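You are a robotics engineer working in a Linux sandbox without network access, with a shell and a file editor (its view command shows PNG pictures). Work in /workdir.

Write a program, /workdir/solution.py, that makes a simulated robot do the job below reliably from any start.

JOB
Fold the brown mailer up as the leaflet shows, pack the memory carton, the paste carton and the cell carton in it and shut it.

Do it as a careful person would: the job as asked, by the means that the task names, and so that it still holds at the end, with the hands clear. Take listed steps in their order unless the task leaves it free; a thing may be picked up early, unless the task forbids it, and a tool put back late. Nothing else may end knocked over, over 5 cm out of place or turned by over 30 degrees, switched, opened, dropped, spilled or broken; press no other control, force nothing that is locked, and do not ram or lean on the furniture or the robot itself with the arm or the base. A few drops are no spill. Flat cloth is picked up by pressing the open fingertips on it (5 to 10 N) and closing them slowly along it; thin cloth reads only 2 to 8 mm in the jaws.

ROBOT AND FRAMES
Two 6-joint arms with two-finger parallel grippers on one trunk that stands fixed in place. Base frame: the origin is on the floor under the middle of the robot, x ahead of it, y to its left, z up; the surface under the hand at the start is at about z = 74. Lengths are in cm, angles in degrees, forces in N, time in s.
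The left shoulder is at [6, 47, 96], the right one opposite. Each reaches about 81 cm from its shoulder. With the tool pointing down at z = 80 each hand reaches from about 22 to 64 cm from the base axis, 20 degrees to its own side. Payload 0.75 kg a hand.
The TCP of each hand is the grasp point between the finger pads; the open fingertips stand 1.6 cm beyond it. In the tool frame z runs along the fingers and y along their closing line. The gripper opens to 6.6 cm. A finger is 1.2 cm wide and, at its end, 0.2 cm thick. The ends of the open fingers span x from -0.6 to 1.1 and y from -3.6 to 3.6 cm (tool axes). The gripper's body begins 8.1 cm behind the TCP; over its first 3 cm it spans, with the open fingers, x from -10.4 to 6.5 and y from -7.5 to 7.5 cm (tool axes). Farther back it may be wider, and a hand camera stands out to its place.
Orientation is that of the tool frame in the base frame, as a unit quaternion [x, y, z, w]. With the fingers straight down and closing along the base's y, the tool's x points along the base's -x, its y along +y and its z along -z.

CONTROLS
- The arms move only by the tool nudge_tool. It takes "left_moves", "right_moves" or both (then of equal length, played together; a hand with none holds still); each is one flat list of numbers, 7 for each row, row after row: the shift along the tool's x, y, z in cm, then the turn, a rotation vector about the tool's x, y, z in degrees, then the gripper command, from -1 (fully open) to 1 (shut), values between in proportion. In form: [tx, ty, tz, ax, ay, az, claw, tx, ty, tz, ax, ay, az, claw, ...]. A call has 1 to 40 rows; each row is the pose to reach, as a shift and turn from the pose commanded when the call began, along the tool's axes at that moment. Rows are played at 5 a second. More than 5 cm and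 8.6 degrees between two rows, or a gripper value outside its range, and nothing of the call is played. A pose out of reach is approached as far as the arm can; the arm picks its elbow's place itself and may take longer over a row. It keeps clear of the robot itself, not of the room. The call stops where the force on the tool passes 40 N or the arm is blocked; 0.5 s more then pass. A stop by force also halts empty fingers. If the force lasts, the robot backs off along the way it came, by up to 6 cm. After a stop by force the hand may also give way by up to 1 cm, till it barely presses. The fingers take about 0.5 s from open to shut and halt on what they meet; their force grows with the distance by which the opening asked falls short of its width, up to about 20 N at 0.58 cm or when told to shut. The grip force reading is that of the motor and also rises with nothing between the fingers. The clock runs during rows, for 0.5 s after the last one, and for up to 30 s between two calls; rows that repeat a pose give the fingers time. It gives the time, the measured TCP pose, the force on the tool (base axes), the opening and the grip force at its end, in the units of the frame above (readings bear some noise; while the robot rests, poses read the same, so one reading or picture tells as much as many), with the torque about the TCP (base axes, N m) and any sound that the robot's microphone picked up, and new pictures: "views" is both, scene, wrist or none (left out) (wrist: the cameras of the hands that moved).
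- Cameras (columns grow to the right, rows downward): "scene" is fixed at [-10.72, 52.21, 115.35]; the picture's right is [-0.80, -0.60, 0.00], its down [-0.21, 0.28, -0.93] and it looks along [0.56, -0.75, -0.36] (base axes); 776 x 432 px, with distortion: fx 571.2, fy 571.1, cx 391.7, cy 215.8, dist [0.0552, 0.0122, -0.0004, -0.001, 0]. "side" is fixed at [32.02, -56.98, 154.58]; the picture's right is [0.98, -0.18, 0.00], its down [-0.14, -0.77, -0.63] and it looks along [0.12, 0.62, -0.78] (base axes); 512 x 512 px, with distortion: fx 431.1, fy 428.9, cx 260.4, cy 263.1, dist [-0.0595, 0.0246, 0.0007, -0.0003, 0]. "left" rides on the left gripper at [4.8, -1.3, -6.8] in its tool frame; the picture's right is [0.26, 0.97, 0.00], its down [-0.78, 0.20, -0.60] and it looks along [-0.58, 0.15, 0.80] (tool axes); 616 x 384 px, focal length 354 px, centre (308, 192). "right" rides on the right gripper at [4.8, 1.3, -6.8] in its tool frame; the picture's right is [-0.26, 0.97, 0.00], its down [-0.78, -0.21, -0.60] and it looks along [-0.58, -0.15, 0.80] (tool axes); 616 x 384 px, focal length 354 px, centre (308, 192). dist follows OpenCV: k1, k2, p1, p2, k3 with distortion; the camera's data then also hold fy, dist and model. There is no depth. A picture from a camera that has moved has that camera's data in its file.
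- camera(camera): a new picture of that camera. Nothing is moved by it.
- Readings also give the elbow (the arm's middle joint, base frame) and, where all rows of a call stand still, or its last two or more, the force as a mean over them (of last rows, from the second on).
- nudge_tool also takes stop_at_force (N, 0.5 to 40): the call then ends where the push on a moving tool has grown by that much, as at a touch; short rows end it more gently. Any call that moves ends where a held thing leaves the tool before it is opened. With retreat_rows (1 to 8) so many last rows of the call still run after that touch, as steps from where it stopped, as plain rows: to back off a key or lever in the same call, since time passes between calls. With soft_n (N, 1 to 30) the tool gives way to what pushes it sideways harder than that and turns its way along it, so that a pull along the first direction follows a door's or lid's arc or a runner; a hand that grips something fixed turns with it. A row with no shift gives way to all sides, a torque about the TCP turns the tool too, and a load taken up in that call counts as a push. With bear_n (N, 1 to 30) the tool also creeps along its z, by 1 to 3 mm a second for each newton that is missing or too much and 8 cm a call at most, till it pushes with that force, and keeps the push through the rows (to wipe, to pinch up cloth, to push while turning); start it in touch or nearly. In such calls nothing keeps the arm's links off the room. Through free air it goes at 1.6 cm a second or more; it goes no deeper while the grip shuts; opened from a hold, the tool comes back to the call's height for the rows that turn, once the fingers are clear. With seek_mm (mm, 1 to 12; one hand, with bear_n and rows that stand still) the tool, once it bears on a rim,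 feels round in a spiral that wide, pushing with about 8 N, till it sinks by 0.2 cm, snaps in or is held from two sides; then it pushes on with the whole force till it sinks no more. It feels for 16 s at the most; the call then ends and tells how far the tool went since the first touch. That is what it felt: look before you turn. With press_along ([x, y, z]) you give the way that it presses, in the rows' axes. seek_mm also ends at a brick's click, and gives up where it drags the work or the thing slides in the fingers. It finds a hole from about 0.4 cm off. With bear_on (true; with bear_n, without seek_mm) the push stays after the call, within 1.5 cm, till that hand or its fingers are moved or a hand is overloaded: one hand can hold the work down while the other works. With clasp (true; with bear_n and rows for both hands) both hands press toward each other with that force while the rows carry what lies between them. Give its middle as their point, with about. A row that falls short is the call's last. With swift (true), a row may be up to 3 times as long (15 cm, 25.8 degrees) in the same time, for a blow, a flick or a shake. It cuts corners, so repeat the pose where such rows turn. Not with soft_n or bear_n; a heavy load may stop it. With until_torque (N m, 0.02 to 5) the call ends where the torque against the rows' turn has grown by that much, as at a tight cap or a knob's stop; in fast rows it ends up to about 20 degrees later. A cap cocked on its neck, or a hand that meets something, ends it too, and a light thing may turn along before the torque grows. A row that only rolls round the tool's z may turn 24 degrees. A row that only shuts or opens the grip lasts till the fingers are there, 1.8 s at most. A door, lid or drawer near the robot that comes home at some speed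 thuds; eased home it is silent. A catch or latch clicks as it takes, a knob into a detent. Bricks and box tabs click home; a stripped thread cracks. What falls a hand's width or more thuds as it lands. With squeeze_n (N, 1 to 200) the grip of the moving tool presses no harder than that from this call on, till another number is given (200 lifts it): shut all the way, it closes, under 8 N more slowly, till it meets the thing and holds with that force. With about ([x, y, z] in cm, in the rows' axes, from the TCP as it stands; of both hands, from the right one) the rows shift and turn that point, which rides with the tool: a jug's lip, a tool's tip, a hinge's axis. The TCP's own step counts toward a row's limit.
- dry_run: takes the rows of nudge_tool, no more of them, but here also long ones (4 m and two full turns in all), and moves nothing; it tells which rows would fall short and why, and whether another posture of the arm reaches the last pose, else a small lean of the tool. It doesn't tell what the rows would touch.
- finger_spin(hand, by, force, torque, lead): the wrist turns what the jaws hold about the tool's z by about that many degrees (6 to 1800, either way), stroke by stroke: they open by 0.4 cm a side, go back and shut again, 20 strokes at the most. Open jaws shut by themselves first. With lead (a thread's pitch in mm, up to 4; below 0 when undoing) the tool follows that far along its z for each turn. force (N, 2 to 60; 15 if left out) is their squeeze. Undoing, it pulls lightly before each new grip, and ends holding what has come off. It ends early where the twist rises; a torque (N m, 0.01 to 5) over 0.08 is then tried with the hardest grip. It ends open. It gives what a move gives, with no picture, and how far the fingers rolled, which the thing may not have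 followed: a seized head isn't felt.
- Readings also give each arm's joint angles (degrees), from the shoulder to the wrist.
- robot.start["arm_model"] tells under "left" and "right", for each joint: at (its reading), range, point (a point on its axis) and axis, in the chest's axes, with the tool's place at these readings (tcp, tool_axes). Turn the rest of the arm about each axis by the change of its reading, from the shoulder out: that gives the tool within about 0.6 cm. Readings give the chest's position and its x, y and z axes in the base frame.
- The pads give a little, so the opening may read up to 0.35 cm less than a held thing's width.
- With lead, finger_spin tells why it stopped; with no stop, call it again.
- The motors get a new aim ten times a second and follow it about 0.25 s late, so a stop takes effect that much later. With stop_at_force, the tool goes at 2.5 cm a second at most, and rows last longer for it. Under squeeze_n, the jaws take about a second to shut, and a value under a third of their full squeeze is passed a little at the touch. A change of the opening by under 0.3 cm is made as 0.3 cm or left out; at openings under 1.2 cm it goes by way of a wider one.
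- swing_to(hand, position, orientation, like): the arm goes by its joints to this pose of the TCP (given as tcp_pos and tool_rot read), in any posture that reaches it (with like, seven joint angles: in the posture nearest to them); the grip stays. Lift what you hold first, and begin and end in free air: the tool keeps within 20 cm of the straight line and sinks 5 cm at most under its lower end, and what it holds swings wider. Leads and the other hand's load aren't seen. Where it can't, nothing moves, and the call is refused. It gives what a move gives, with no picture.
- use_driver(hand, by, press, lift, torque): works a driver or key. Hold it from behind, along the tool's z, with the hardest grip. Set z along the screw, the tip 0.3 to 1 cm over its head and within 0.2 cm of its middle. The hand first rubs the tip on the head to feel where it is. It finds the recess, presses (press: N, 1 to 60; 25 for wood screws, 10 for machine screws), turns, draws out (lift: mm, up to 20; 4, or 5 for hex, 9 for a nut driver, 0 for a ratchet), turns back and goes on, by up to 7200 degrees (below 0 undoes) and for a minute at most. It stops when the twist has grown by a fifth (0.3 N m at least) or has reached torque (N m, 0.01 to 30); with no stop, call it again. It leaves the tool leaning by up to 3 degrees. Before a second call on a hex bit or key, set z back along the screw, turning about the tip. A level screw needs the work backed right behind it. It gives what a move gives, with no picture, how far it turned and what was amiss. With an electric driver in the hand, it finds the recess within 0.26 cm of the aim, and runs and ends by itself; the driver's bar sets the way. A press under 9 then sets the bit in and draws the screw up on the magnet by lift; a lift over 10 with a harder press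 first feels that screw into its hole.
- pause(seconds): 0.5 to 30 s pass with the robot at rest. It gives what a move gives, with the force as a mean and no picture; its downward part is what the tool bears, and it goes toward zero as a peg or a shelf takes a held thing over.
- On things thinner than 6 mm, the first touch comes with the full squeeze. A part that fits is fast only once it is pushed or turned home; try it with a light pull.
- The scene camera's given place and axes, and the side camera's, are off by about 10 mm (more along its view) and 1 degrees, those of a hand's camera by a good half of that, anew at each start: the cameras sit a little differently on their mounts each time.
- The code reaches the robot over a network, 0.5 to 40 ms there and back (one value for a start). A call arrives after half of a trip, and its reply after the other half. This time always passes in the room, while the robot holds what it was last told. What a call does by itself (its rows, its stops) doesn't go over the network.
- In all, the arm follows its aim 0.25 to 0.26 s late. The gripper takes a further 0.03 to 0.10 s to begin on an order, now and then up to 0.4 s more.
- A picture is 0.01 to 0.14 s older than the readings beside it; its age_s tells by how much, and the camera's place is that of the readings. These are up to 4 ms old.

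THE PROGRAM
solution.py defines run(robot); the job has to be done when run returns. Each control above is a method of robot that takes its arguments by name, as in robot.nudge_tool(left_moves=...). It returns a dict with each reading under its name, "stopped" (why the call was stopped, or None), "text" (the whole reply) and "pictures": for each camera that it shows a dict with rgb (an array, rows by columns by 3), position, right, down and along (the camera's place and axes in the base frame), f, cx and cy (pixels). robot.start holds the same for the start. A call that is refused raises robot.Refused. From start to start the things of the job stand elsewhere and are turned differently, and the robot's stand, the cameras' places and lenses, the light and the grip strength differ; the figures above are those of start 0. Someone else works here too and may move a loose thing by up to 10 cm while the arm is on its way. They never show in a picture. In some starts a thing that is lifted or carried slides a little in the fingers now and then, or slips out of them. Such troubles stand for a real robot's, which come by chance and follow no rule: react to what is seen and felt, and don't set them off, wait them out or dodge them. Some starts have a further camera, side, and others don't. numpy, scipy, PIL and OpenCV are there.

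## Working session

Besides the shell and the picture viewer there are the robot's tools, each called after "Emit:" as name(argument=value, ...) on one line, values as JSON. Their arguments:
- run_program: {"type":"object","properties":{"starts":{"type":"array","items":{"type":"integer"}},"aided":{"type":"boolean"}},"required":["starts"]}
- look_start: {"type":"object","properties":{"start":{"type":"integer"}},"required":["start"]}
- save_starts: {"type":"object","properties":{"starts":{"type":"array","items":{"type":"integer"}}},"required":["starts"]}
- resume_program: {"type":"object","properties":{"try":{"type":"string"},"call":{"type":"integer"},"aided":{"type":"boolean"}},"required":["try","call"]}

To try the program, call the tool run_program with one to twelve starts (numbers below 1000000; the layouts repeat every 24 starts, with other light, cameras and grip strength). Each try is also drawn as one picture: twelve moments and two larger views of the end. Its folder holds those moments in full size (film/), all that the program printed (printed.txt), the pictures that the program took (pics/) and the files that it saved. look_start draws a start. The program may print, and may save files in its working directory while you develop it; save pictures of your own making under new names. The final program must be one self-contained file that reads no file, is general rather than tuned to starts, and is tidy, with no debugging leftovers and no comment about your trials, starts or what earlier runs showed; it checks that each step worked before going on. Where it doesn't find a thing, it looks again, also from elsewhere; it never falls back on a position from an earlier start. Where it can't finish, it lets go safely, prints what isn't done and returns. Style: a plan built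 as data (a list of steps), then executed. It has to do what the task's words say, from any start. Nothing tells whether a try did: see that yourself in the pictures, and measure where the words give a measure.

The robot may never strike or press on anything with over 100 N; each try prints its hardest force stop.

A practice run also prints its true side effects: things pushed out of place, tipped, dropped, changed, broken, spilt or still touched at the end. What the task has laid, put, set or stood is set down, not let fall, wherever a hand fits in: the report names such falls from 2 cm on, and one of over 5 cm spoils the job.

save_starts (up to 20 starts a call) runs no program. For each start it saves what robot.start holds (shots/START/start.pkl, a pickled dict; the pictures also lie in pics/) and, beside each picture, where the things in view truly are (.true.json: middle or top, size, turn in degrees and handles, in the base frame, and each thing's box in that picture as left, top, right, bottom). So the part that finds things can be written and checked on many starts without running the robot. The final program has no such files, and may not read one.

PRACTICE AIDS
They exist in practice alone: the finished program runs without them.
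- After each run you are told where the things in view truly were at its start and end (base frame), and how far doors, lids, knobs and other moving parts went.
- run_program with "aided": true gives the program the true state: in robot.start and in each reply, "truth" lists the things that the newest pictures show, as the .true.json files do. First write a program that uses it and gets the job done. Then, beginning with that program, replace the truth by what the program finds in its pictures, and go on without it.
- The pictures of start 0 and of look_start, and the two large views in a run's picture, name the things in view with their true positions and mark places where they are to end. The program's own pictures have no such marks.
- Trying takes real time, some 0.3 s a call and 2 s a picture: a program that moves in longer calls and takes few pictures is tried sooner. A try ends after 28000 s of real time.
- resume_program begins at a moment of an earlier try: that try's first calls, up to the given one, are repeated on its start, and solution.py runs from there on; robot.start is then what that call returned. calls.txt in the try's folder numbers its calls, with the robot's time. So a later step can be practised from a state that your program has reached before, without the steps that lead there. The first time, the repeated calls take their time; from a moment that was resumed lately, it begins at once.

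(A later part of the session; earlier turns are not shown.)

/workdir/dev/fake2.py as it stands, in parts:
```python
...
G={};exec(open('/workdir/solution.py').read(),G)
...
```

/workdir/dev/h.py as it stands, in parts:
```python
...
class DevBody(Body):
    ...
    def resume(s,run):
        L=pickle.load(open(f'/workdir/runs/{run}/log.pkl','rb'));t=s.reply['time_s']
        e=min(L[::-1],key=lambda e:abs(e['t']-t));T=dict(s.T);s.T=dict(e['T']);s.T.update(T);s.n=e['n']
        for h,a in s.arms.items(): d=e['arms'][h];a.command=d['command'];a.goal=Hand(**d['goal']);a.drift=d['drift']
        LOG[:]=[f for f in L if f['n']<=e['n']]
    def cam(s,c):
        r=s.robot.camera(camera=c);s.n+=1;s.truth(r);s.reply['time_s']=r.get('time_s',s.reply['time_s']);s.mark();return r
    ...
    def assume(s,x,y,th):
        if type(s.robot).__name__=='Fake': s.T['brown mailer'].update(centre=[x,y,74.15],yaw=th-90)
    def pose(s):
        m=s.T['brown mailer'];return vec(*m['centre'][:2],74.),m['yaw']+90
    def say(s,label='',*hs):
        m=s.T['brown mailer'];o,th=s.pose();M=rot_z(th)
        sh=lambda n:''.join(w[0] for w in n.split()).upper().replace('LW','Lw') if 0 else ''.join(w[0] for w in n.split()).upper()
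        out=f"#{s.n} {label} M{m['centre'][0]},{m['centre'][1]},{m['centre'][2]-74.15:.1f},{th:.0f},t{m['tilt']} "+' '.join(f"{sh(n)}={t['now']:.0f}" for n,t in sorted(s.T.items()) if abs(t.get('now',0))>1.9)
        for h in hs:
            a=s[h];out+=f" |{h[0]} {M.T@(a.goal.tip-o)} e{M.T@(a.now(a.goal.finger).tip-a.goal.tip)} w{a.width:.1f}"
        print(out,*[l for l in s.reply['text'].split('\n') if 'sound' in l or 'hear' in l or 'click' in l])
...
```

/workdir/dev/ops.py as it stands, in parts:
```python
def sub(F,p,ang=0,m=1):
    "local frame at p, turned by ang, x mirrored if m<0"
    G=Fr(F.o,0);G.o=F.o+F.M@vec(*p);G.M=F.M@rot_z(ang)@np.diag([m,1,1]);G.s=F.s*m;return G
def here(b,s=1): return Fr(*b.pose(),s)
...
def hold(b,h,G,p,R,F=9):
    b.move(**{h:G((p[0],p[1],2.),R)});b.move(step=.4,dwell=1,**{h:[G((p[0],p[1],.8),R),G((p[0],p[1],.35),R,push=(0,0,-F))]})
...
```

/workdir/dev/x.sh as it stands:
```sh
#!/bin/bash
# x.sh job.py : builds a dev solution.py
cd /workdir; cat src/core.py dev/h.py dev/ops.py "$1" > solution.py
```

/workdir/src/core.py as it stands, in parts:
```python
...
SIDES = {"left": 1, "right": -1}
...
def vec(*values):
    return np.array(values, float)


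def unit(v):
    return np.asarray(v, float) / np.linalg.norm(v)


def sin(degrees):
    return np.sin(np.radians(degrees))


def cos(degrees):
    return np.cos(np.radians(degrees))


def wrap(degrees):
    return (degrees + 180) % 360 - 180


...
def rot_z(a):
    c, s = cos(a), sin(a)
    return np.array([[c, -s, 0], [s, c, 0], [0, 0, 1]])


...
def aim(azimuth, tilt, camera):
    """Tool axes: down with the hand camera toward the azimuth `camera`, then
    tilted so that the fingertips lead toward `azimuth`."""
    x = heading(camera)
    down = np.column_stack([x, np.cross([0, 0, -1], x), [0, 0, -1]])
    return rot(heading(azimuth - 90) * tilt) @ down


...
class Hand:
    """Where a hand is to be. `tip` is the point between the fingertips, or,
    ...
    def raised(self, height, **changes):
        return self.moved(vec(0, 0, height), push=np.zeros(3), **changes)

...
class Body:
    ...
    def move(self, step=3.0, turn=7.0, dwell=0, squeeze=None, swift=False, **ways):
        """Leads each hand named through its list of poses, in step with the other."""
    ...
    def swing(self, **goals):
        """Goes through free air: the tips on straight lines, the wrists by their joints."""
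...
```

Emit:
resume_program(try="028_start20", call=24, aided=true)

```text
start 20: the program ran to its end; ended at 65 s after 12 calls; force stops 1, the hardest at 42 N; side effects: wj mailer lid is still touched; picture: runs/031_start20/film.png
truly, at the start (base frame, cm): brown mailer middle [34.5, -7.5, 74.1], turned -103.0 degrees; memory carton middle [42.7, 19.2, 74.8], turned -171.0 degrees; brown mailer inside top [34.9, -7.6, 74.3], turned -103.0 degrees; paste carton middle [67.5, 13.2, 74.9], turned 131.0 degrees; cell carton middle [48.7, 9.3, 74.8], turned 88.0 degrees; brown mailer back wall middle [42.6, -9.3, 74.1], turned to -0.0 degrees (shut 90.0, open 0.0); brown mailer front wall middle [26.5, -5.7, 74.1], turned to 0.0 degrees (shut 90.0, open 0.0); brown mailer right outer wall middle [31.9, -19.3, 74.1], turned to -0.0 degrees (shut 90.0, open 0.0); brown mailer right back ear middle [40.1, -19.8, 74.1], turned to 0.0 degrees (shut 90.0, open 0.0); brown mailer right front ear middle [24.2, -16.3, 74.1], turned to -0.0 degrees (shut 90.0, open 0.0); brown mailer right wall top middle [31.2, -22.7, 74.1], turned to -0.0 degrees (shut 90.0, open 0.0); brown mailer left outer wall middle [37.1, 4.2, 74.1], turned to -0.0 degrees (shut 90.0, open 0.0); brown mailer left back ear middle [44.8, 1.2, 74.1], turned to 0.0 degrees (shut 90.0, open 0.0); brown mailer left front ear middle [28.9, 4.7, 74.1], turned to -0.0 degrees (shut 90.0, open 0.0); brown mailer lid middle [50.6, -11.1, 74.1], turned to -0.0 degrees (shut 90.0, open 0.0); brown mailer right inner wall middle [30.4, -26.0, 74.1], turned to -0.0 degrees (shut 90.0, open 0.0)
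truly, at the end (base frame, cm): brown mailer middle [33.9, -12.6, 74.2], turned -109.0 degrees; memory carton middle [42.7, 19.2, 74.8], turned -171.0 degrees; brown mailer inside top [34.2, -12.7, 74.3], turned -109.0 degrees; paste carton middle [67.5, 13.2, 74.9], turned 131.0 degrees; cell carton middle [48.7, 9.3, 74.8], turned 88.0 degrees; brown mailer tuck flap middle [56.7, -20.5, 74.2], turned to 0.6 degrees (shut 90.0, open 0.0); brown mailer lid middle [49.4, -18.0, 74.2], turned to -0.1 degrees (shut 90.0, open 0.0); brown mailer right lid wing middle [46.1, -27.4, 74.2], turned to 0.2 degrees (shut 90.0, open 0.0); brown mailer left lid wing middle [52.7, -8.5, 74.2], turned to 0.3 degrees (shut 90.0, open 0.0); brown mailer back wall middle [41.7, -15.3, 74.2], turned to -0.0 degrees (shut 90.0, open 0.0); brown mailer right back ear middle [38.0, -25.4, 74.2], turned to 0.1 degrees (shut 90.0, open 0.0); brown mailer left back ear middle [45.1, -5.1, 74.2], turned to 0.3 degrees (shut 90.0, open 0.0); brown mailer right outer wall middle [29.9, -23.9, 74.2], turned to 0.0 degrees (shut 90.0, open 0.0); brown mailer right wall top middle [28.8, -27.2, 74.2], turned to 0.8 degrees (shut 90.0, open 0.0); brown mailer left outer wall middle [37.8, -1.2, 74.2], turned to 0.0 degrees (shut 90.0, open 0.0); brown mailer right inner wall middle [27.9, -29.7, 76.1], turned to 38.2 degrees (shut 90.0, open 0.0)
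truly, parts that move: brown mailer back wall turns from 90 (shut) to 0 (open) degrees: -0 at the start, -0 to -0 on the way, -0 at the end; brown mailer front wall turns from 90 (shut) to 0 (open) degrees: 0 at the start, 0 to 0 on the way, 0 at the end; brown mailer right outer wall turns from 90 (shut) to 0 (open) degrees: -0 at the start, -0 to -0 on the way, 0 at the end; brown mailer right back ear turns from 90 (shut) to 0 (open) degrees: 0 at the start, 0 to 0.1 on the way, 0.1 at the end; brown mailer right front ear turns from 90 (shut) to 0 (open) degrees: -0 at the start, -0 to -0 on the way, -0 at the end; brown mailer right wall top turns from 90 (shut) to 0 (open) degrees: -0 at the start, -0 to 0.8 on the way, 0.8 at the end; brown mailer left outer wall turns from 90 (shut) to 0 (open) degrees: -0 at the start, -0 to 0.2 on the way, 0 at the end; brown mailer left back ear turns from 90 (shut) to 0 (open) degrees: 0 at the start, 0 to 0.3 on the way, 0.3 at the end
    46.5 34.1 1.0 [[21.3, 0.22], [27.05, 0.02]] 5.75 7.9 [ 0.1  1.  21.1] None
    48.9 34.4 0.3 [[21.28, 0.41], [21.28, 0.41]] 0.0 0.1 [ 1.7  2.3 11.4] None
#29 rest M34.0,-12.6,0.0,-19,t0 RIW=38
    57.0 34.0 0.4 [[21.4, 0.23], [27.06, 0.03]] 5.67 8.5 [ 5.4  5.8 20.3] None
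    58.7 34.2 0.6 [[21.24, 0.4], [22.17, 1.04]] 1.13 0.1 [ 2.5  1.2 13.3] None
#34 rest M33.9,-12.6,0.0,-19,t0 RIW=38
FAILED stopped in row 11 (right hand): the force on the tool passed its limit at 42 N (the readings are from after the stop); the commanded pose is now the measured one
#36 fail M33.9,-12.6,0.0,-19,t0 RIW=38 |l [-8.5 35.8 29.5] e[0. 0. 0.] w6.6 |r [24.7 -3.4  0.2] e[0. 0. 0.] w6.6
```

```bash
cd /workdir
cat >> dev/ops.py <<'E'
def steer(b,target,F=9,span=11,centre=(1.5,0)):
    o,th=b.pose();o2,th2=vec(*target[:2],74),target[2];dth=wrap(th2-th);c=vec(*centre,0)
    pts={h:c+rot_z(-th-dth/2)@vec(0,SIDES[h]*span,0) for h in SIDES}
    def at(h,u): return o+(o2-o)*u+rot_z(th+dth*u)@pts[h]+vec(0,0,.35)
    R={h:aim(-SIDES[h]*70,25,180) for h in SIDES}
    H=lambda h,u,z=0,f=0,d=0:Hand(at(h,u)+vec(0,0,z),R[h],push=vec(0,0,-f)+d*unit(at(h,u+.01)-at(h,u)))
    b.swing(**{h:H(h,0,6) for h in SIDES});b.move(**{h:H(h,0,1.5) for h in SIDES})
    b.move(step=.4,dwell=1,**{h:[H(h,0,.5),H(h,0,0,F)] for h in SIDES})
    b.move(step=1.,dwell=1,**{h:[H(h,u,0,F,F*.5) for u in np.linspace(0,1,6)] for h in SIDES})
    b.assume(*target);b.say('steer','left','right')
    b.move(**{h:[H(h,1,0,F),H(h,1,.7),H(h,1,6)] for h in SIDES});b.say('up')
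def edgelift(b,h,G,L,t=20,top=45,N=4,down=3):
    "G at hinge, +Y outward"
    R=aim(-90,t,180)
    S=lambda y,z,F=(0,0,0):G((0,y,z),R,6.6,1,F)
    b.move(**{h:S(L+1,1.5)});b.move(step=.4,dwell=1,**{h:[S(L+1,.6),S(L+.9,.1,(0,0,-down))]})
    b.move(step=.3,dwell=1,**{h:[S(L+.8,.1,(0,-1.5,-down)),S(L,.1,(0,-1.5,-down)),S(L-.1,.1,(0,-N-1.5,-down))]});b.say('touch',h)
    arc=lambda a:S((L-.1)*cos(a),.1+(L-.1)*sin(a),(0,-N*cos(a),-N*sin(a)*.5))
    b.move(**{h:[arc(a) for a in (3,8,15,22)]});b.say('22',h)
    b.move(**{h:[arc(a) for a in np.arange(30,top+1,7.5)]});b.say('top',h)
    b.move(**{h:[S(L*cos(top)+1,L*sin(top)),S(L+1.5,L*sin(top)-.5),S(L+1.5,7)]});b.say('rest')
E
cat > /tmp/j.py <<'E'
def job(b):
    steer(b,(36,-7,-45))
    F=here(b,-1);FL=here(b,1);G=sub(F,(21.39,2,0),-90,1);RL=aim(-50,30,180)
    b.swing(right=G((0,6.6,7),aim(-90,20,180),6.6,1),left=FL((-2,1,8),RL));b.cam('right')
    hold(b,'left',FL,(-2,1),RL,14)
    edgelift(b,'right',G,5.63)
    F=here(b,-1)
    S=lambda r,Y,a,o,roll=0,w=6.6,t=55:F((5.15+r*cos(a)-o*sin(a),Y,.15+r*sin(a)+o*cos(a)),aim(-90,t,180)@rot_z(roll),w,1)
    b.swing(right=S(20.3,9,0,7))
    b.move(right=S(20.3,9,0,1.2));b.move(step=.7,right=[S(20.3,8.5,0,.15),S(20.3,5.5,0,.15)]);b.say('in','right')
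    b.move(step=1.2,right=[S(20.2,5.3,4,.7),S(19.5,5.,10,.6),S(18,5,16,.3)]);b.say('lift','right')
    b.cam('scene')
    b.move(step=2,right=[S(17.3,5,a,0) for a in(25,35,45)]);b.say('45','right');b.cam('scene');b.cam('side')
E
dev/x.sh /tmp/j.py;  python3 dev/fake2.py 20 | grep -v '^[# ]' | cut -c1-150
```

```text
(no output)
```

Emit:
run_program(starts=[20], aided=true)

```text
start 20: the program ran to its end; ended at 33 s after 23 calls; force stops 0; side effects: wj mailer is still touched; picture: runs/032_start20/film.png
truly, at the start (base frame, cm): brown mailer middle [34.5, -7.5, 74.1], turned -103.0 degrees; memory carton middle [42.7, 19.2, 74.8], turned -171.0 degrees; brown mailer inside top [34.9, -7.6, 74.3], turned -103.0 degrees; paste carton middle [67.5, 13.2, 74.9], turned 131.0 degrees; cell carton middle [48.7, 9.3, 74.8], turned 88.0 degrees; brown mailer back wall middle [42.6, -9.3, 74.1], turned to -0.0 degrees (shut 90.0, open 0.0); brown mailer front wall middle [26.5, -5.7, 74.1], turned to 0.0 degrees (shut 90.0, open 0.0); brown mailer right outer wall middle [31.9, -19.3, 74.1], turned to -0.0 degrees (shut 90.0, open 0.0); brown mailer right back ear middle [40.1, -19.8, 74.1], turned to 0.0 degrees (shut 90.0, open 0.0); brown mailer right front ear middle [24.2, -16.3, 74.1], turned to -0.0 degrees (shut 90.0, open 0.0); brown mailer right wall top middle [31.2, -22.7, 74.1], turned to -0.0 degrees (shut 90.0, open 0.0); brown mailer left outer wall middle [37.1, 4.2, 74.1], turned to -0.0 degrees (shut 90.0, open 0.0); brown mailer left back ear middle [44.8, 1.2, 74.1], turned to 0.0 degrees (shut 90.0, open 0.0); brown mailer left front ear middle [28.9, 4.7, 74.1], turned to -0.0 degrees (shut 90.0, open 0.0);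 brown mailer lid middle [50.6, -11.1, 74.1], turned to -0.0 degrees (shut 90.0, open 0.0); brown mailer right inner wall middle [30.4, -26.0, 74.1], turned to -0.0 degrees (shut 90.0, open 0.0)
truly, at the end (base frame, cm): brown mailer middle [36.0, -7.1, 74.1], turned -130.0 degrees; memory carton middle [42.7, 19.2, 74.8], turned -171.0 degrees; brown mailer inside top [36.3, -7.4, 74.3], turned -130.0 degrees; paste carton middle [67.5, 13.2, 74.9], turned 131.0 degrees; cell carton middle [55.8, 4.8, 74.8], turned 61.0 degrees; brown mailer front wall middle [29.7, -1.7, 74.2], turned to 0.2 degrees (shut 90.0, open 0.0); brown mailer left outer wall middle [43.8, 2.0, 74.2], turned to 0.5 degrees (shut 90.0, open 0.0); brown mailer left front ear middle [36.8, 6.4, 74.2], turned to 0.3 degrees (shut 90.0, open 0.0); brown mailer back wall middle [42.3, -12.5, 74.2], turned to 0.0 degrees (shut 90.0, open 0.0); brown mailer right front ear middle [22.8, -10.0, 74.2], turned to 0.1 degrees (shut 90.0, open 0.0); brown mailer right outer wall middle [28.2, -16.2, 74.2], turned to 0.0 degrees (shut 90.0, open 0.0); brown mailer left back ear middle [49.2, -4.2, 74.2], turned to 0.1 degrees (shut 90.0, open 0.0); brown mailer left wall top middle [46.0, 4.7, 74.2], turned to 0.4 degrees (shut 90.0, open 0.0); brown mailer right back ear middle [35.2, -20.6, 74.2], turned to 0.1 degrees (shut 90.0, open 0.0); brown mailer right lid wing middle [42.0, -25.4, 74.2], turned to 0.1 degrees (shut 90.0, open 0.0); brown mailer lid middle [48.5, -17.8, 74.2], turned to -0.0 degrees (shut 90.0, open 0.0)
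truly, parts that move: brown mailer back wall turns from 90 (shut) to 0 (open) degrees: -0 at the start, -0 to 3.3 on the way, 0 at the end; brown mailer front wall turns from 90 (shut) to 0 (open) degrees: 0 at the start, 0 to 0.2 on the way, 0.2 at the end; brown mailer right outer wall turns from 90 (shut) to 0 (open) degrees: -0 at the start, -0 to -0 on the way, 0 at the end; brown mailer right back ear turns from 90 (shut) to 0 (open) degrees: 0 at the start, -0.1 to 0.1 on the way, 0.1 at the end; brown mailer right front ear turns from 90 (shut) to 0 (open) degrees: -0 at the start, -0 to 0.1 on the way, 0.1 at the end; brown mailer right wall top turns from 90 (shut) to 0 (open) degrees: -0 at the start, -0 to 0.2 on the way, 0.2 at the end; brown mailer left outer wall turns from 90 (shut) to 0 (open) degrees: -0 at the start, -0 to 0.5 on the way, 0.5 at the end; brown mailer left back ear turns from 90 (shut) to 0 (open) degrees: 0 at the start, 0 to 0.1 on the way, 0.1 at the end
#4 steer M35.8,-7.4,-0.1,-43,t0  |l [-3.6 10.2  0.3] e[0.3 0.6 0.1] w0.0 |r [ 6.4 -9.4  0.3] e[-1.2 -0.4  0.1] w0.0
#5 up M35.8,-7.4,-0.1,-43,t0 
#12 touch M35.8,-7.3,-0.1,-43,t0  |r [27.  -2.1  0.1] e[-0.1 -0.1  0. ] w6.6
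#13 22 M35.7,-7.3,-0.1,-43,t0 BW=2 L=4 |r [26.7 -2.   2.2] e[ 0.2 -0.3 -0.3] w6.6
#14 top M35.7,-7.3,-0.1,-43,t0 BW=3 L=8 TF=4 |r [25.4 -2.   4. ] e[ 1.  -0.4 -0.1] w6.6
#15 rest M35.7,-7.3,-0.1,-43,t0 
#18 in M36.0,-7.1,-0.1,-41,t0  |r [25.1 -6.7  0.3] e[ 0.4 -0.5 -0.1] w6.6
#19 lift M36.0,-7.1,-0.1,-40,t0  |r [22.  -6.5  5.4] e[-0.3 -0.  -0.1] w6.6
#21 45 M36.0,-7.1,-0.1,-40,t0  |r [17.  -6.2 12.4] e[-0.2 -0.   0.1] w6.6
```

```bash
cd /workdir && cat >> dev/ops.py <<'E'
def backwall1(b):
    F=here(b,-1);FL=here(b,1);G=sub(F,(5.15,2,0),-90,1);RL=aim(-20,30,-90);L=21.87;R=aim(-90,20,180)
    S=lambda y,z,F=(0,0,0):G((0,y,z),R,6.6,1,F)
    b.swing(right=S(L+1,7),left=FL((-2,1,8),RL));b.cam('right')
    hold(b,'left',FL,(-2,1),RL,14)
    b.move(right=S(L+1,1.5));b.move(step=.4,dwell=1,right=[S(L+1,.6),S(L+.9,.1,(0,0,-3))])
    b.move(step=.3,dwell=1,right=[S(L+.8,.1,(0,-1.5,-3)),S(L,.1,(0,-1.5,-3)),S(L-.1,.1,(0,-5.5,-3))]);b.say('touch','right')
    arc=lambda a,r,N:S(r*cos(a),.1+r*sin(a),(0,-N*cos(a),-N*sin(a)))
    for way in ([(1,L,4),(3,L,3),(6,L,2),(12,L,1.5)],[(20,L,1),(30,L-.3,1)],[(40,L-.8,0),(50,L-1.5,0)],[(60,L-2.2,0),(70,L-3,0)],[(85,L-4,0),(100,L-4.5,0)]):
        b.move(step=2.5,right=[arc(*w) for w in way]);b.say(str(way[-1][0]),'right')
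    b.cam('scene')
    b.move(right=[arc(a,r,0) for a,r in((80,L-4),(60,L-3),(45,L-1),(45,L+2))]);b.move(right=b['right'].goal.raised(4));b.say('rest')
E
cat > /tmp/j.py <<'E'
def job(b):
    b.resume('032_start20');backwall1(b);b.cam('scene')
E
dev/x.sh /tmp/j.py;  python3 dev/fake2.py 20 032 5 | grep -v '^[# ]' | cut -c1-150
```

```text
(no output)
```

Emit:
resume_program(try="032_start20", call=5, aided=true)

```text
start 20: the program ran to its end; ended at 29 s after 16 calls; force stops 0; side effects: wj mailer is still touched; picture: runs/033_start20/film.png
truly, at the start (base frame, cm): brown mailer middle [34.5, -7.5, 74.1], turned -103.0 degrees; memory carton middle [42.7, 19.2, 74.8], turned -171.0 degrees; brown mailer inside top [34.9, -7.6, 74.3], turned -103.0 degrees; paste carton middle [67.5, 13.2, 74.9], turned 131.0 degrees; cell carton middle [48.7, 9.3, 74.8], turned 88.0 degrees; brown mailer back wall middle [42.6, -9.3, 74.1], turned to -0.0 degrees (shut 90.0, open 0.0); brown mailer front wall middle [26.5, -5.7, 74.1], turned to 0.0 degrees (shut 90.0, open 0.0); brown mailer right outer wall middle [31.9, -19.3, 74.1], turned to -0.0 degrees (shut 90.0, open 0.0); brown mailer right back ear middle [40.1, -19.8, 74.1], turned to 0.0 degrees (shut 90.0, open 0.0); brown mailer right front ear middle [24.2, -16.3, 74.1], turned to -0.0 degrees (shut 90.0, open 0.0); brown mailer right wall top middle [31.2, -22.7, 74.1], turned to -0.0 degrees (shut 90.0, open 0.0); brown mailer left outer wall middle [37.1, 4.2, 74.1], turned to -0.0 degrees (shut 90.0, open 0.0); brown mailer left back ear middle [44.8, 1.2, 74.1], turned to 0.0 degrees (shut 90.0, open 0.0); brown mailer left front ear middle [28.9, 4.7, 74.1], turned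 to -0.0 degrees (shut 90.0, open 0.0); brown mailer lid middle [50.6, -11.1, 74.1], turned to -0.0 degrees (shut 90.0, open 0.0); brown mailer right inner wall middle [30.4, -26.0, 74.1], turned to -0.0 degrees (shut 90.0, open 0.0)
truly, at the end (base frame, cm): brown mailer middle [35.7, -7.2, 74.1], turned -133.0 degrees; memory carton middle [42.7, 19.2, 74.8], turned -171.0 degrees; brown mailer inside top [36.0, -7.5, 74.3], turned -133.0 degrees; paste carton middle [67.5, 13.2, 74.9], turned 131.0 degrees; cell carton middle [55.8, 4.8, 74.8], turned 61.0 degrees; brown mailer front wall middle [29.6, -1.6, 74.2], turned to 0.1 degrees (shut 90.0, open 0.0); brown mailer left front ear middle [37.0, 6.2, 74.2], turned to 0.1 degrees (shut 90.0, open 0.0); brown mailer left outer wall middle [43.9, 1.6, 74.2], turned to 0.1 degrees (shut 90.0, open 0.0); brown mailer back wall middle [41.8, -12.9, 74.2], turned to 0.4 degrees (shut 90.0, open 0.0); brown mailer right front ear middle [22.4, -9.6, 74.2], turned to 0.1 degrees (shut 90.0, open 0.0); brown mailer right outer wall middle [27.6, -16.0, 74.2], turned to 0.0 degrees (shut 90.0, open 0.0); brown mailer left wall top middle [46.2, 4.1, 74.2], turned to 0.5 degrees (shut 90.0, open 0.0); brown mailer left back ear middle [49.0, -4.9, 74.2], turned to 0.1 degrees (shut 90.0, open 0.0); brown mailer right back ear middle [34.4, -20.7, 74.2], turned to 0.1 degrees (shut 90.0, open 0.0); brown mailer right wall top middle [25.2, -18.6, 74.2], turned to 0.2 degrees (shut 90.0, open 0.0); brown mailer left inner wall middle [48.5, 6.6, 74.2], turned to 0.3 degrees (shut 90.0, open 0.0)
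truly, parts that move: brown mailer back wall turns from 90 (shut) to 0 (open) degrees: -0 at the start, -0 to 5.9 on the way, 0.4 at the end; brown mailer front wall turns from 90 (shut) to 0 (open) degrees: 0 at the start, 0 to 0.1 on the way, 0.1 at the end; brown mailer right outer wall turns from 90 (shut) to 0 (open) degrees: -0 at the start, -0 to -0 on the way, 0 at the end; brown mailer right back ear turns from 90 (shut) to 0 (open) degrees: 0 at the start, -0.1 to 0.1 on the way, 0.1 at the end; brown mailer right front ear turns from 90 (shut) to 0 (open) degrees: -0 at the start, -0 to 0.1 on the way, 0.1 at the end; brown mailer right wall top turns from 90 (shut) to 0 (open) degrees: -0 at the start, -0 to 0.2 on the way, 0.2 at the end; brown mailer left outer wall turns from 90 (shut) to 0 (open) degrees: -0 at the start, -0 to 0.1 on the way, 0.1 at the end; brown mailer left back ear turns from 90 (shut) to 0 (open) degrees: 0 at the start, 0 to 0.1 on the way, 0.1 at the end
#12 touch M35.7,-7.3,-0.1,-43,t0  |r [27.1 -2.   0.1] e[-0.2 -0.1  0. ] w6.6
#13 12 M35.7,-7.2,-0.1,-43,t0 BW=6 L=6 |r [26.8 -2.1  4.6] e[-0.1 -0.2 -0.5] w6.6
#14 30 M35.7,-7.2,-0.1,-43,t0  |r [24.  -2.1 10.9] e[-1.   0.2 -0.6] w6.6
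#15 50 M35.7,-7.2,-0.1,-43,t0  |r [18.5 -2.1 15.7] e[-0.1 -0.1 -0.4] w6.6
#16 70 M35.7,-7.2,-0.1,-43,t0  |r [11.8 -2.1 17.8] e[-0.  -0.  -0.2] w6.6
#17 100 M35.7,-7.2,-0.1,-43,t0  |r [ 2.3 -2.1 17.2] e[ 0.  -0.1 -0.2] w6.6
#20 rest M35.7,-7.2,-0.1,-43,t0
```

```bash
cd /workdir
cat >> dev/ops.py <<'E'
def edgelift(b,h,G,L,t=20,top=55,N=9,down=3):
    "G at hinge, +Y outward"
    R=aim(-90,t,180)
    S=lambda y,z,F=(0,0,0):G((0,y,z),R,6.6,1,F)
    b.move(**{h:S(L+1,1.5)});b.move(step=.4,dwell=1,**{h:[S(L+1,.6),S(L+.9,.1,(0,0,-down))]})
    b.move(step=.3,dwell=1,**{h:[S(L+.8,.1,(0,-1.5,-down)),S(L,.1,(0,-1.5,-down)),S(L,.1,(0,-5,-down)),S(L,.1,(0,-N,-down))]});b.say('touch',h)
    arc=lambda a,n:S(L*cos(a),.1+L*sin(a),(0,-n,0))
    b.move(**{h:[arc(a,N) for a in (2,7,13,19)]});b.say('19',h)
    b.move(**{h:[arc(a,N*sin(19)/sin(a)) for a in np.arange(25,top+1,7.5)]});b.say('top',h)
    b.move(**{h:[S(L*cos(top)+1,L*sin(top)),S(L+1.5,L*sin(top)-.5)]});b.say('rest')
def backwall1(b,RL=aim(0,40,-90)):
    F=here(b,-1);FL=here(b,1);G=sub(F,(21.39,1,0),-90,1)
    b.swing(right=G((0,6.6,7),aim(-90,20,180),6.6,1),left=FL((-3.8,-1,8),RL));b.cam('right')
    hold(b,'left',FL,(-3.8,-1),RL,14)
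    edgelift(b,'right',G,5.63)
def backwall2(b):
    F=here(b,-1);G=sub(F,(5.15,1,0),-90,1);R=aim(-90,35,180);L=21.4
    S=lambda y,z,F=(0,0,0):G((0,y,z),R,6.6,1,F)
    b.move(right=S(L+1.5,1.2));b.move(step=.7,right=[S(L+.5,.3),S(L-1.3,.3,(0,-1,0))]);b.say('under','right')
    arc=lambda a,r,N=1:S(r*cos(a),.3+r*sin(a),(0,-N*cos(a),-N*sin(a)))
    for way in ([(4,L-1.6),(10,L-2.),(20,L-2.3)],[(35,L-2.6),(50,L-3.)],[(65,L-3.5),(85,L-4.),(105,L-4.)]):
        b.move(step=2.5,right=[arc(*w) for w in way]);b.say(str(way[-1][0]),'right')
    b.move(right=[arc(a,r,0) for a,r in((85,L-4),(65,L-3),(50,L-1.5),(45,L+2))]);b.say('rest')
E
cat > /tmp/j.py <<'E'
def job(b):
    b.resume('032_start20');backwall1(b)
    if b.T['tuck flap']['now']>12: backwall2(b)
    b.cam('scene')
E
dev/x.sh /tmp/j.py;  python3 dev/fake2.py 20 032 5 | grep -v '^[# ]' | cut -c1-150
```

```text
FAILED the left arm can't reach [32.3 -5.5 76. ]
```

Emit:
resume_program(try="032_start20", call=5, aided=true)

```text
start 20: the program ran to its end; ended at 14 s after 2 calls; force stops 0; side effects: none; picture: runs/034_start20/film.png
truly, at the start (base frame, cm): brown mailer middle [34.5, -7.5, 74.1], turned -103.0 degrees; memory carton middle [42.7, 19.2, 74.8], turned -171.0 degrees; brown mailer inside top [34.9, -7.6, 74.3], turned -103.0 degrees; paste carton middle [67.5, 13.2, 74.9], turned 131.0 degrees; cell carton middle [48.7, 9.3, 74.8], turned 88.0 degrees; brown mailer back wall middle [42.6, -9.3, 74.1], turned to -0.0 degrees (shut 90.0, open 0.0); brown mailer front wall middle [26.5, -5.7, 74.1], turned to 0.0 degrees (shut 90.0, open 0.0); brown mailer right outer wall middle [31.9, -19.3, 74.1], turned to -0.0 degrees (shut 90.0, open 0.0); brown mailer right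 back ear middle [40.1, -19.8, 74.1], turned to 0.0 degrees (shut 90.0, open 0.0); brown mailer right front ear middle [24.2, -16.3, 74.1], turned to -0.0 degrees (shut 90.0, open 0.0); brown mailer right wall top middle [31.2, -22.7, 74.1], turned to -0.0 degrees (shut 90.0, open 0.0); brown mailer left outer wall middle [37.1, 4.2, 74.1], turned to -0.0 degrees (shut 90.0, open 0.0); brown mailer left back ear middle [44.8, 1.2, 74.1], turned to 0.0 degrees (shut 90.0, open 0.0); brown mailer left front ear middle [28.9, 4.7, 74.1], turned to -0.0 degrees (shut 90.0, open 0.0); brown mailer lid middle [50.6, -11.1, 74.1], turned to -0.0 degrees (shut 90.0, open 0.0); brown mailer right inner wall middle [30.4, -26.0, 74.1], turned to -0.0 degrees (shut 90.0, open 0.0)
truly, at the end (base frame, cm): brown mailer middle [35.8, -7.4, 74.1], turned -133.0 degrees; memory carton middle [42.7, 19.2, 74.8], turned -171.0 degrees; brown mailer inside top [36.1, -7.7, 74.3], turned -133.0 degrees; paste carton middle [67.5, 13.2, 74.9], turned 131.0 degrees; cell carton middle [55.8, 4.8, 74.8], turned 61.0 degrees; brown mailer front wall middle [29.7, -1.8, 74.2], turned to 0.1 degrees (shut 90.0, open 0.0); brown mailer tuck flap middle [53.7, -23.8, 74.1], turned to -0.0 degrees (shut 90.0, open 0.0); brown mailer lid middle [47.9, -18.5, 74.1], turned to 0.0 degrees (shut 90.0, open 0.0); brown mailer right front ear middle [22.6, -9.8, 74.2], turned to 0.1 degrees (shut 90.0, open 0.0); brown mailer left front ear middle [37.1, 6.1, 74.2], turned to 0.1 degrees (shut 90.0, open 0.0); brown mailer right outer wall middle [27.7, -16.2, 74.2], turned to 0.0 degrees (shut 90.0, open 0.0); brown mailer right lid wing middle [41.2, -25.9, 74.2], turned to 0.1 degrees (shut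 90.0, open 0.0); brown mailer back wall middle [42.0, -13.0, 74.1], turned to 0.0 degrees (shut 90.0, open 0.0); brown mailer left outer wall middle [44.0, 1.5, 74.1], turned to -0.0 degrees (shut 90.0, open 0.0); brown mailer left lid wing middle [54.7, -11.1, 74.2], turned to 0.1 degrees (shut 90.0, open 0.0); brown mailer right wall top middle [25.4, -18.8, 74.2], turned to 0.2 degrees (shut 90.0, open 0.0)
truly, parts that move: brown mailer back wall turns from 90 (shut) to 0 (open) degrees: -0 at the start, -0 to -0 on the way, 0 at the end; brown mailer front wall turns from 90 (shut) to 0 (open) degrees: 0 at the start, 0 to 0.1 on the way, 0.1 at the end; brown mailer right outer wall turns from 90 (shut) to 0 (open) degrees: -0 at the start, -0 to -0 on the way, 0 at the end; brown mailer right back ear turns from 90 (shut) to 0 (open) degrees: 0 at the start, -0.1 to 0.1 on the way, 0.1 at the end; brown mailer right front ear turns from 90 (shut) to 0 (open) degrees: -0 at the start, -0 to 0.1 on the way, 0.1 at the end; brown mailer right wall top turns from 90 (shut) to 0 (open) degrees: -0 at the start, -0 to 0.2 on the way, 0.2 at the end; brown mailer left outer wall turns from 90 (shut) to 0 (open) degrees: -0 at the start, -0 to -0 on the way, -0 at the end; brown mailer left back ear turns from 90 (shut) to 0 (open) degrees: 0 at the start, 0 to 0 on the way, 0 at the end
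FAILED the left arm can't reach [32.3 -5.5 76. ]
#7 fail M35.8,-7.4,-0.1,-43,t0  |l [-3.8 -1.   8. ] e[ 0.1  0.2 -0.2] w0.0 |r [28. -1.  7.] e[-0.3 -0.  -0.2] w6.6
```

```bash
cd /workdir; ls; ls runs | tail -5
```

```text
dev
pics
runs
shots
solution.py
src
start0
030_start20
031_start20
032_start20
033_start20
034_start20
```

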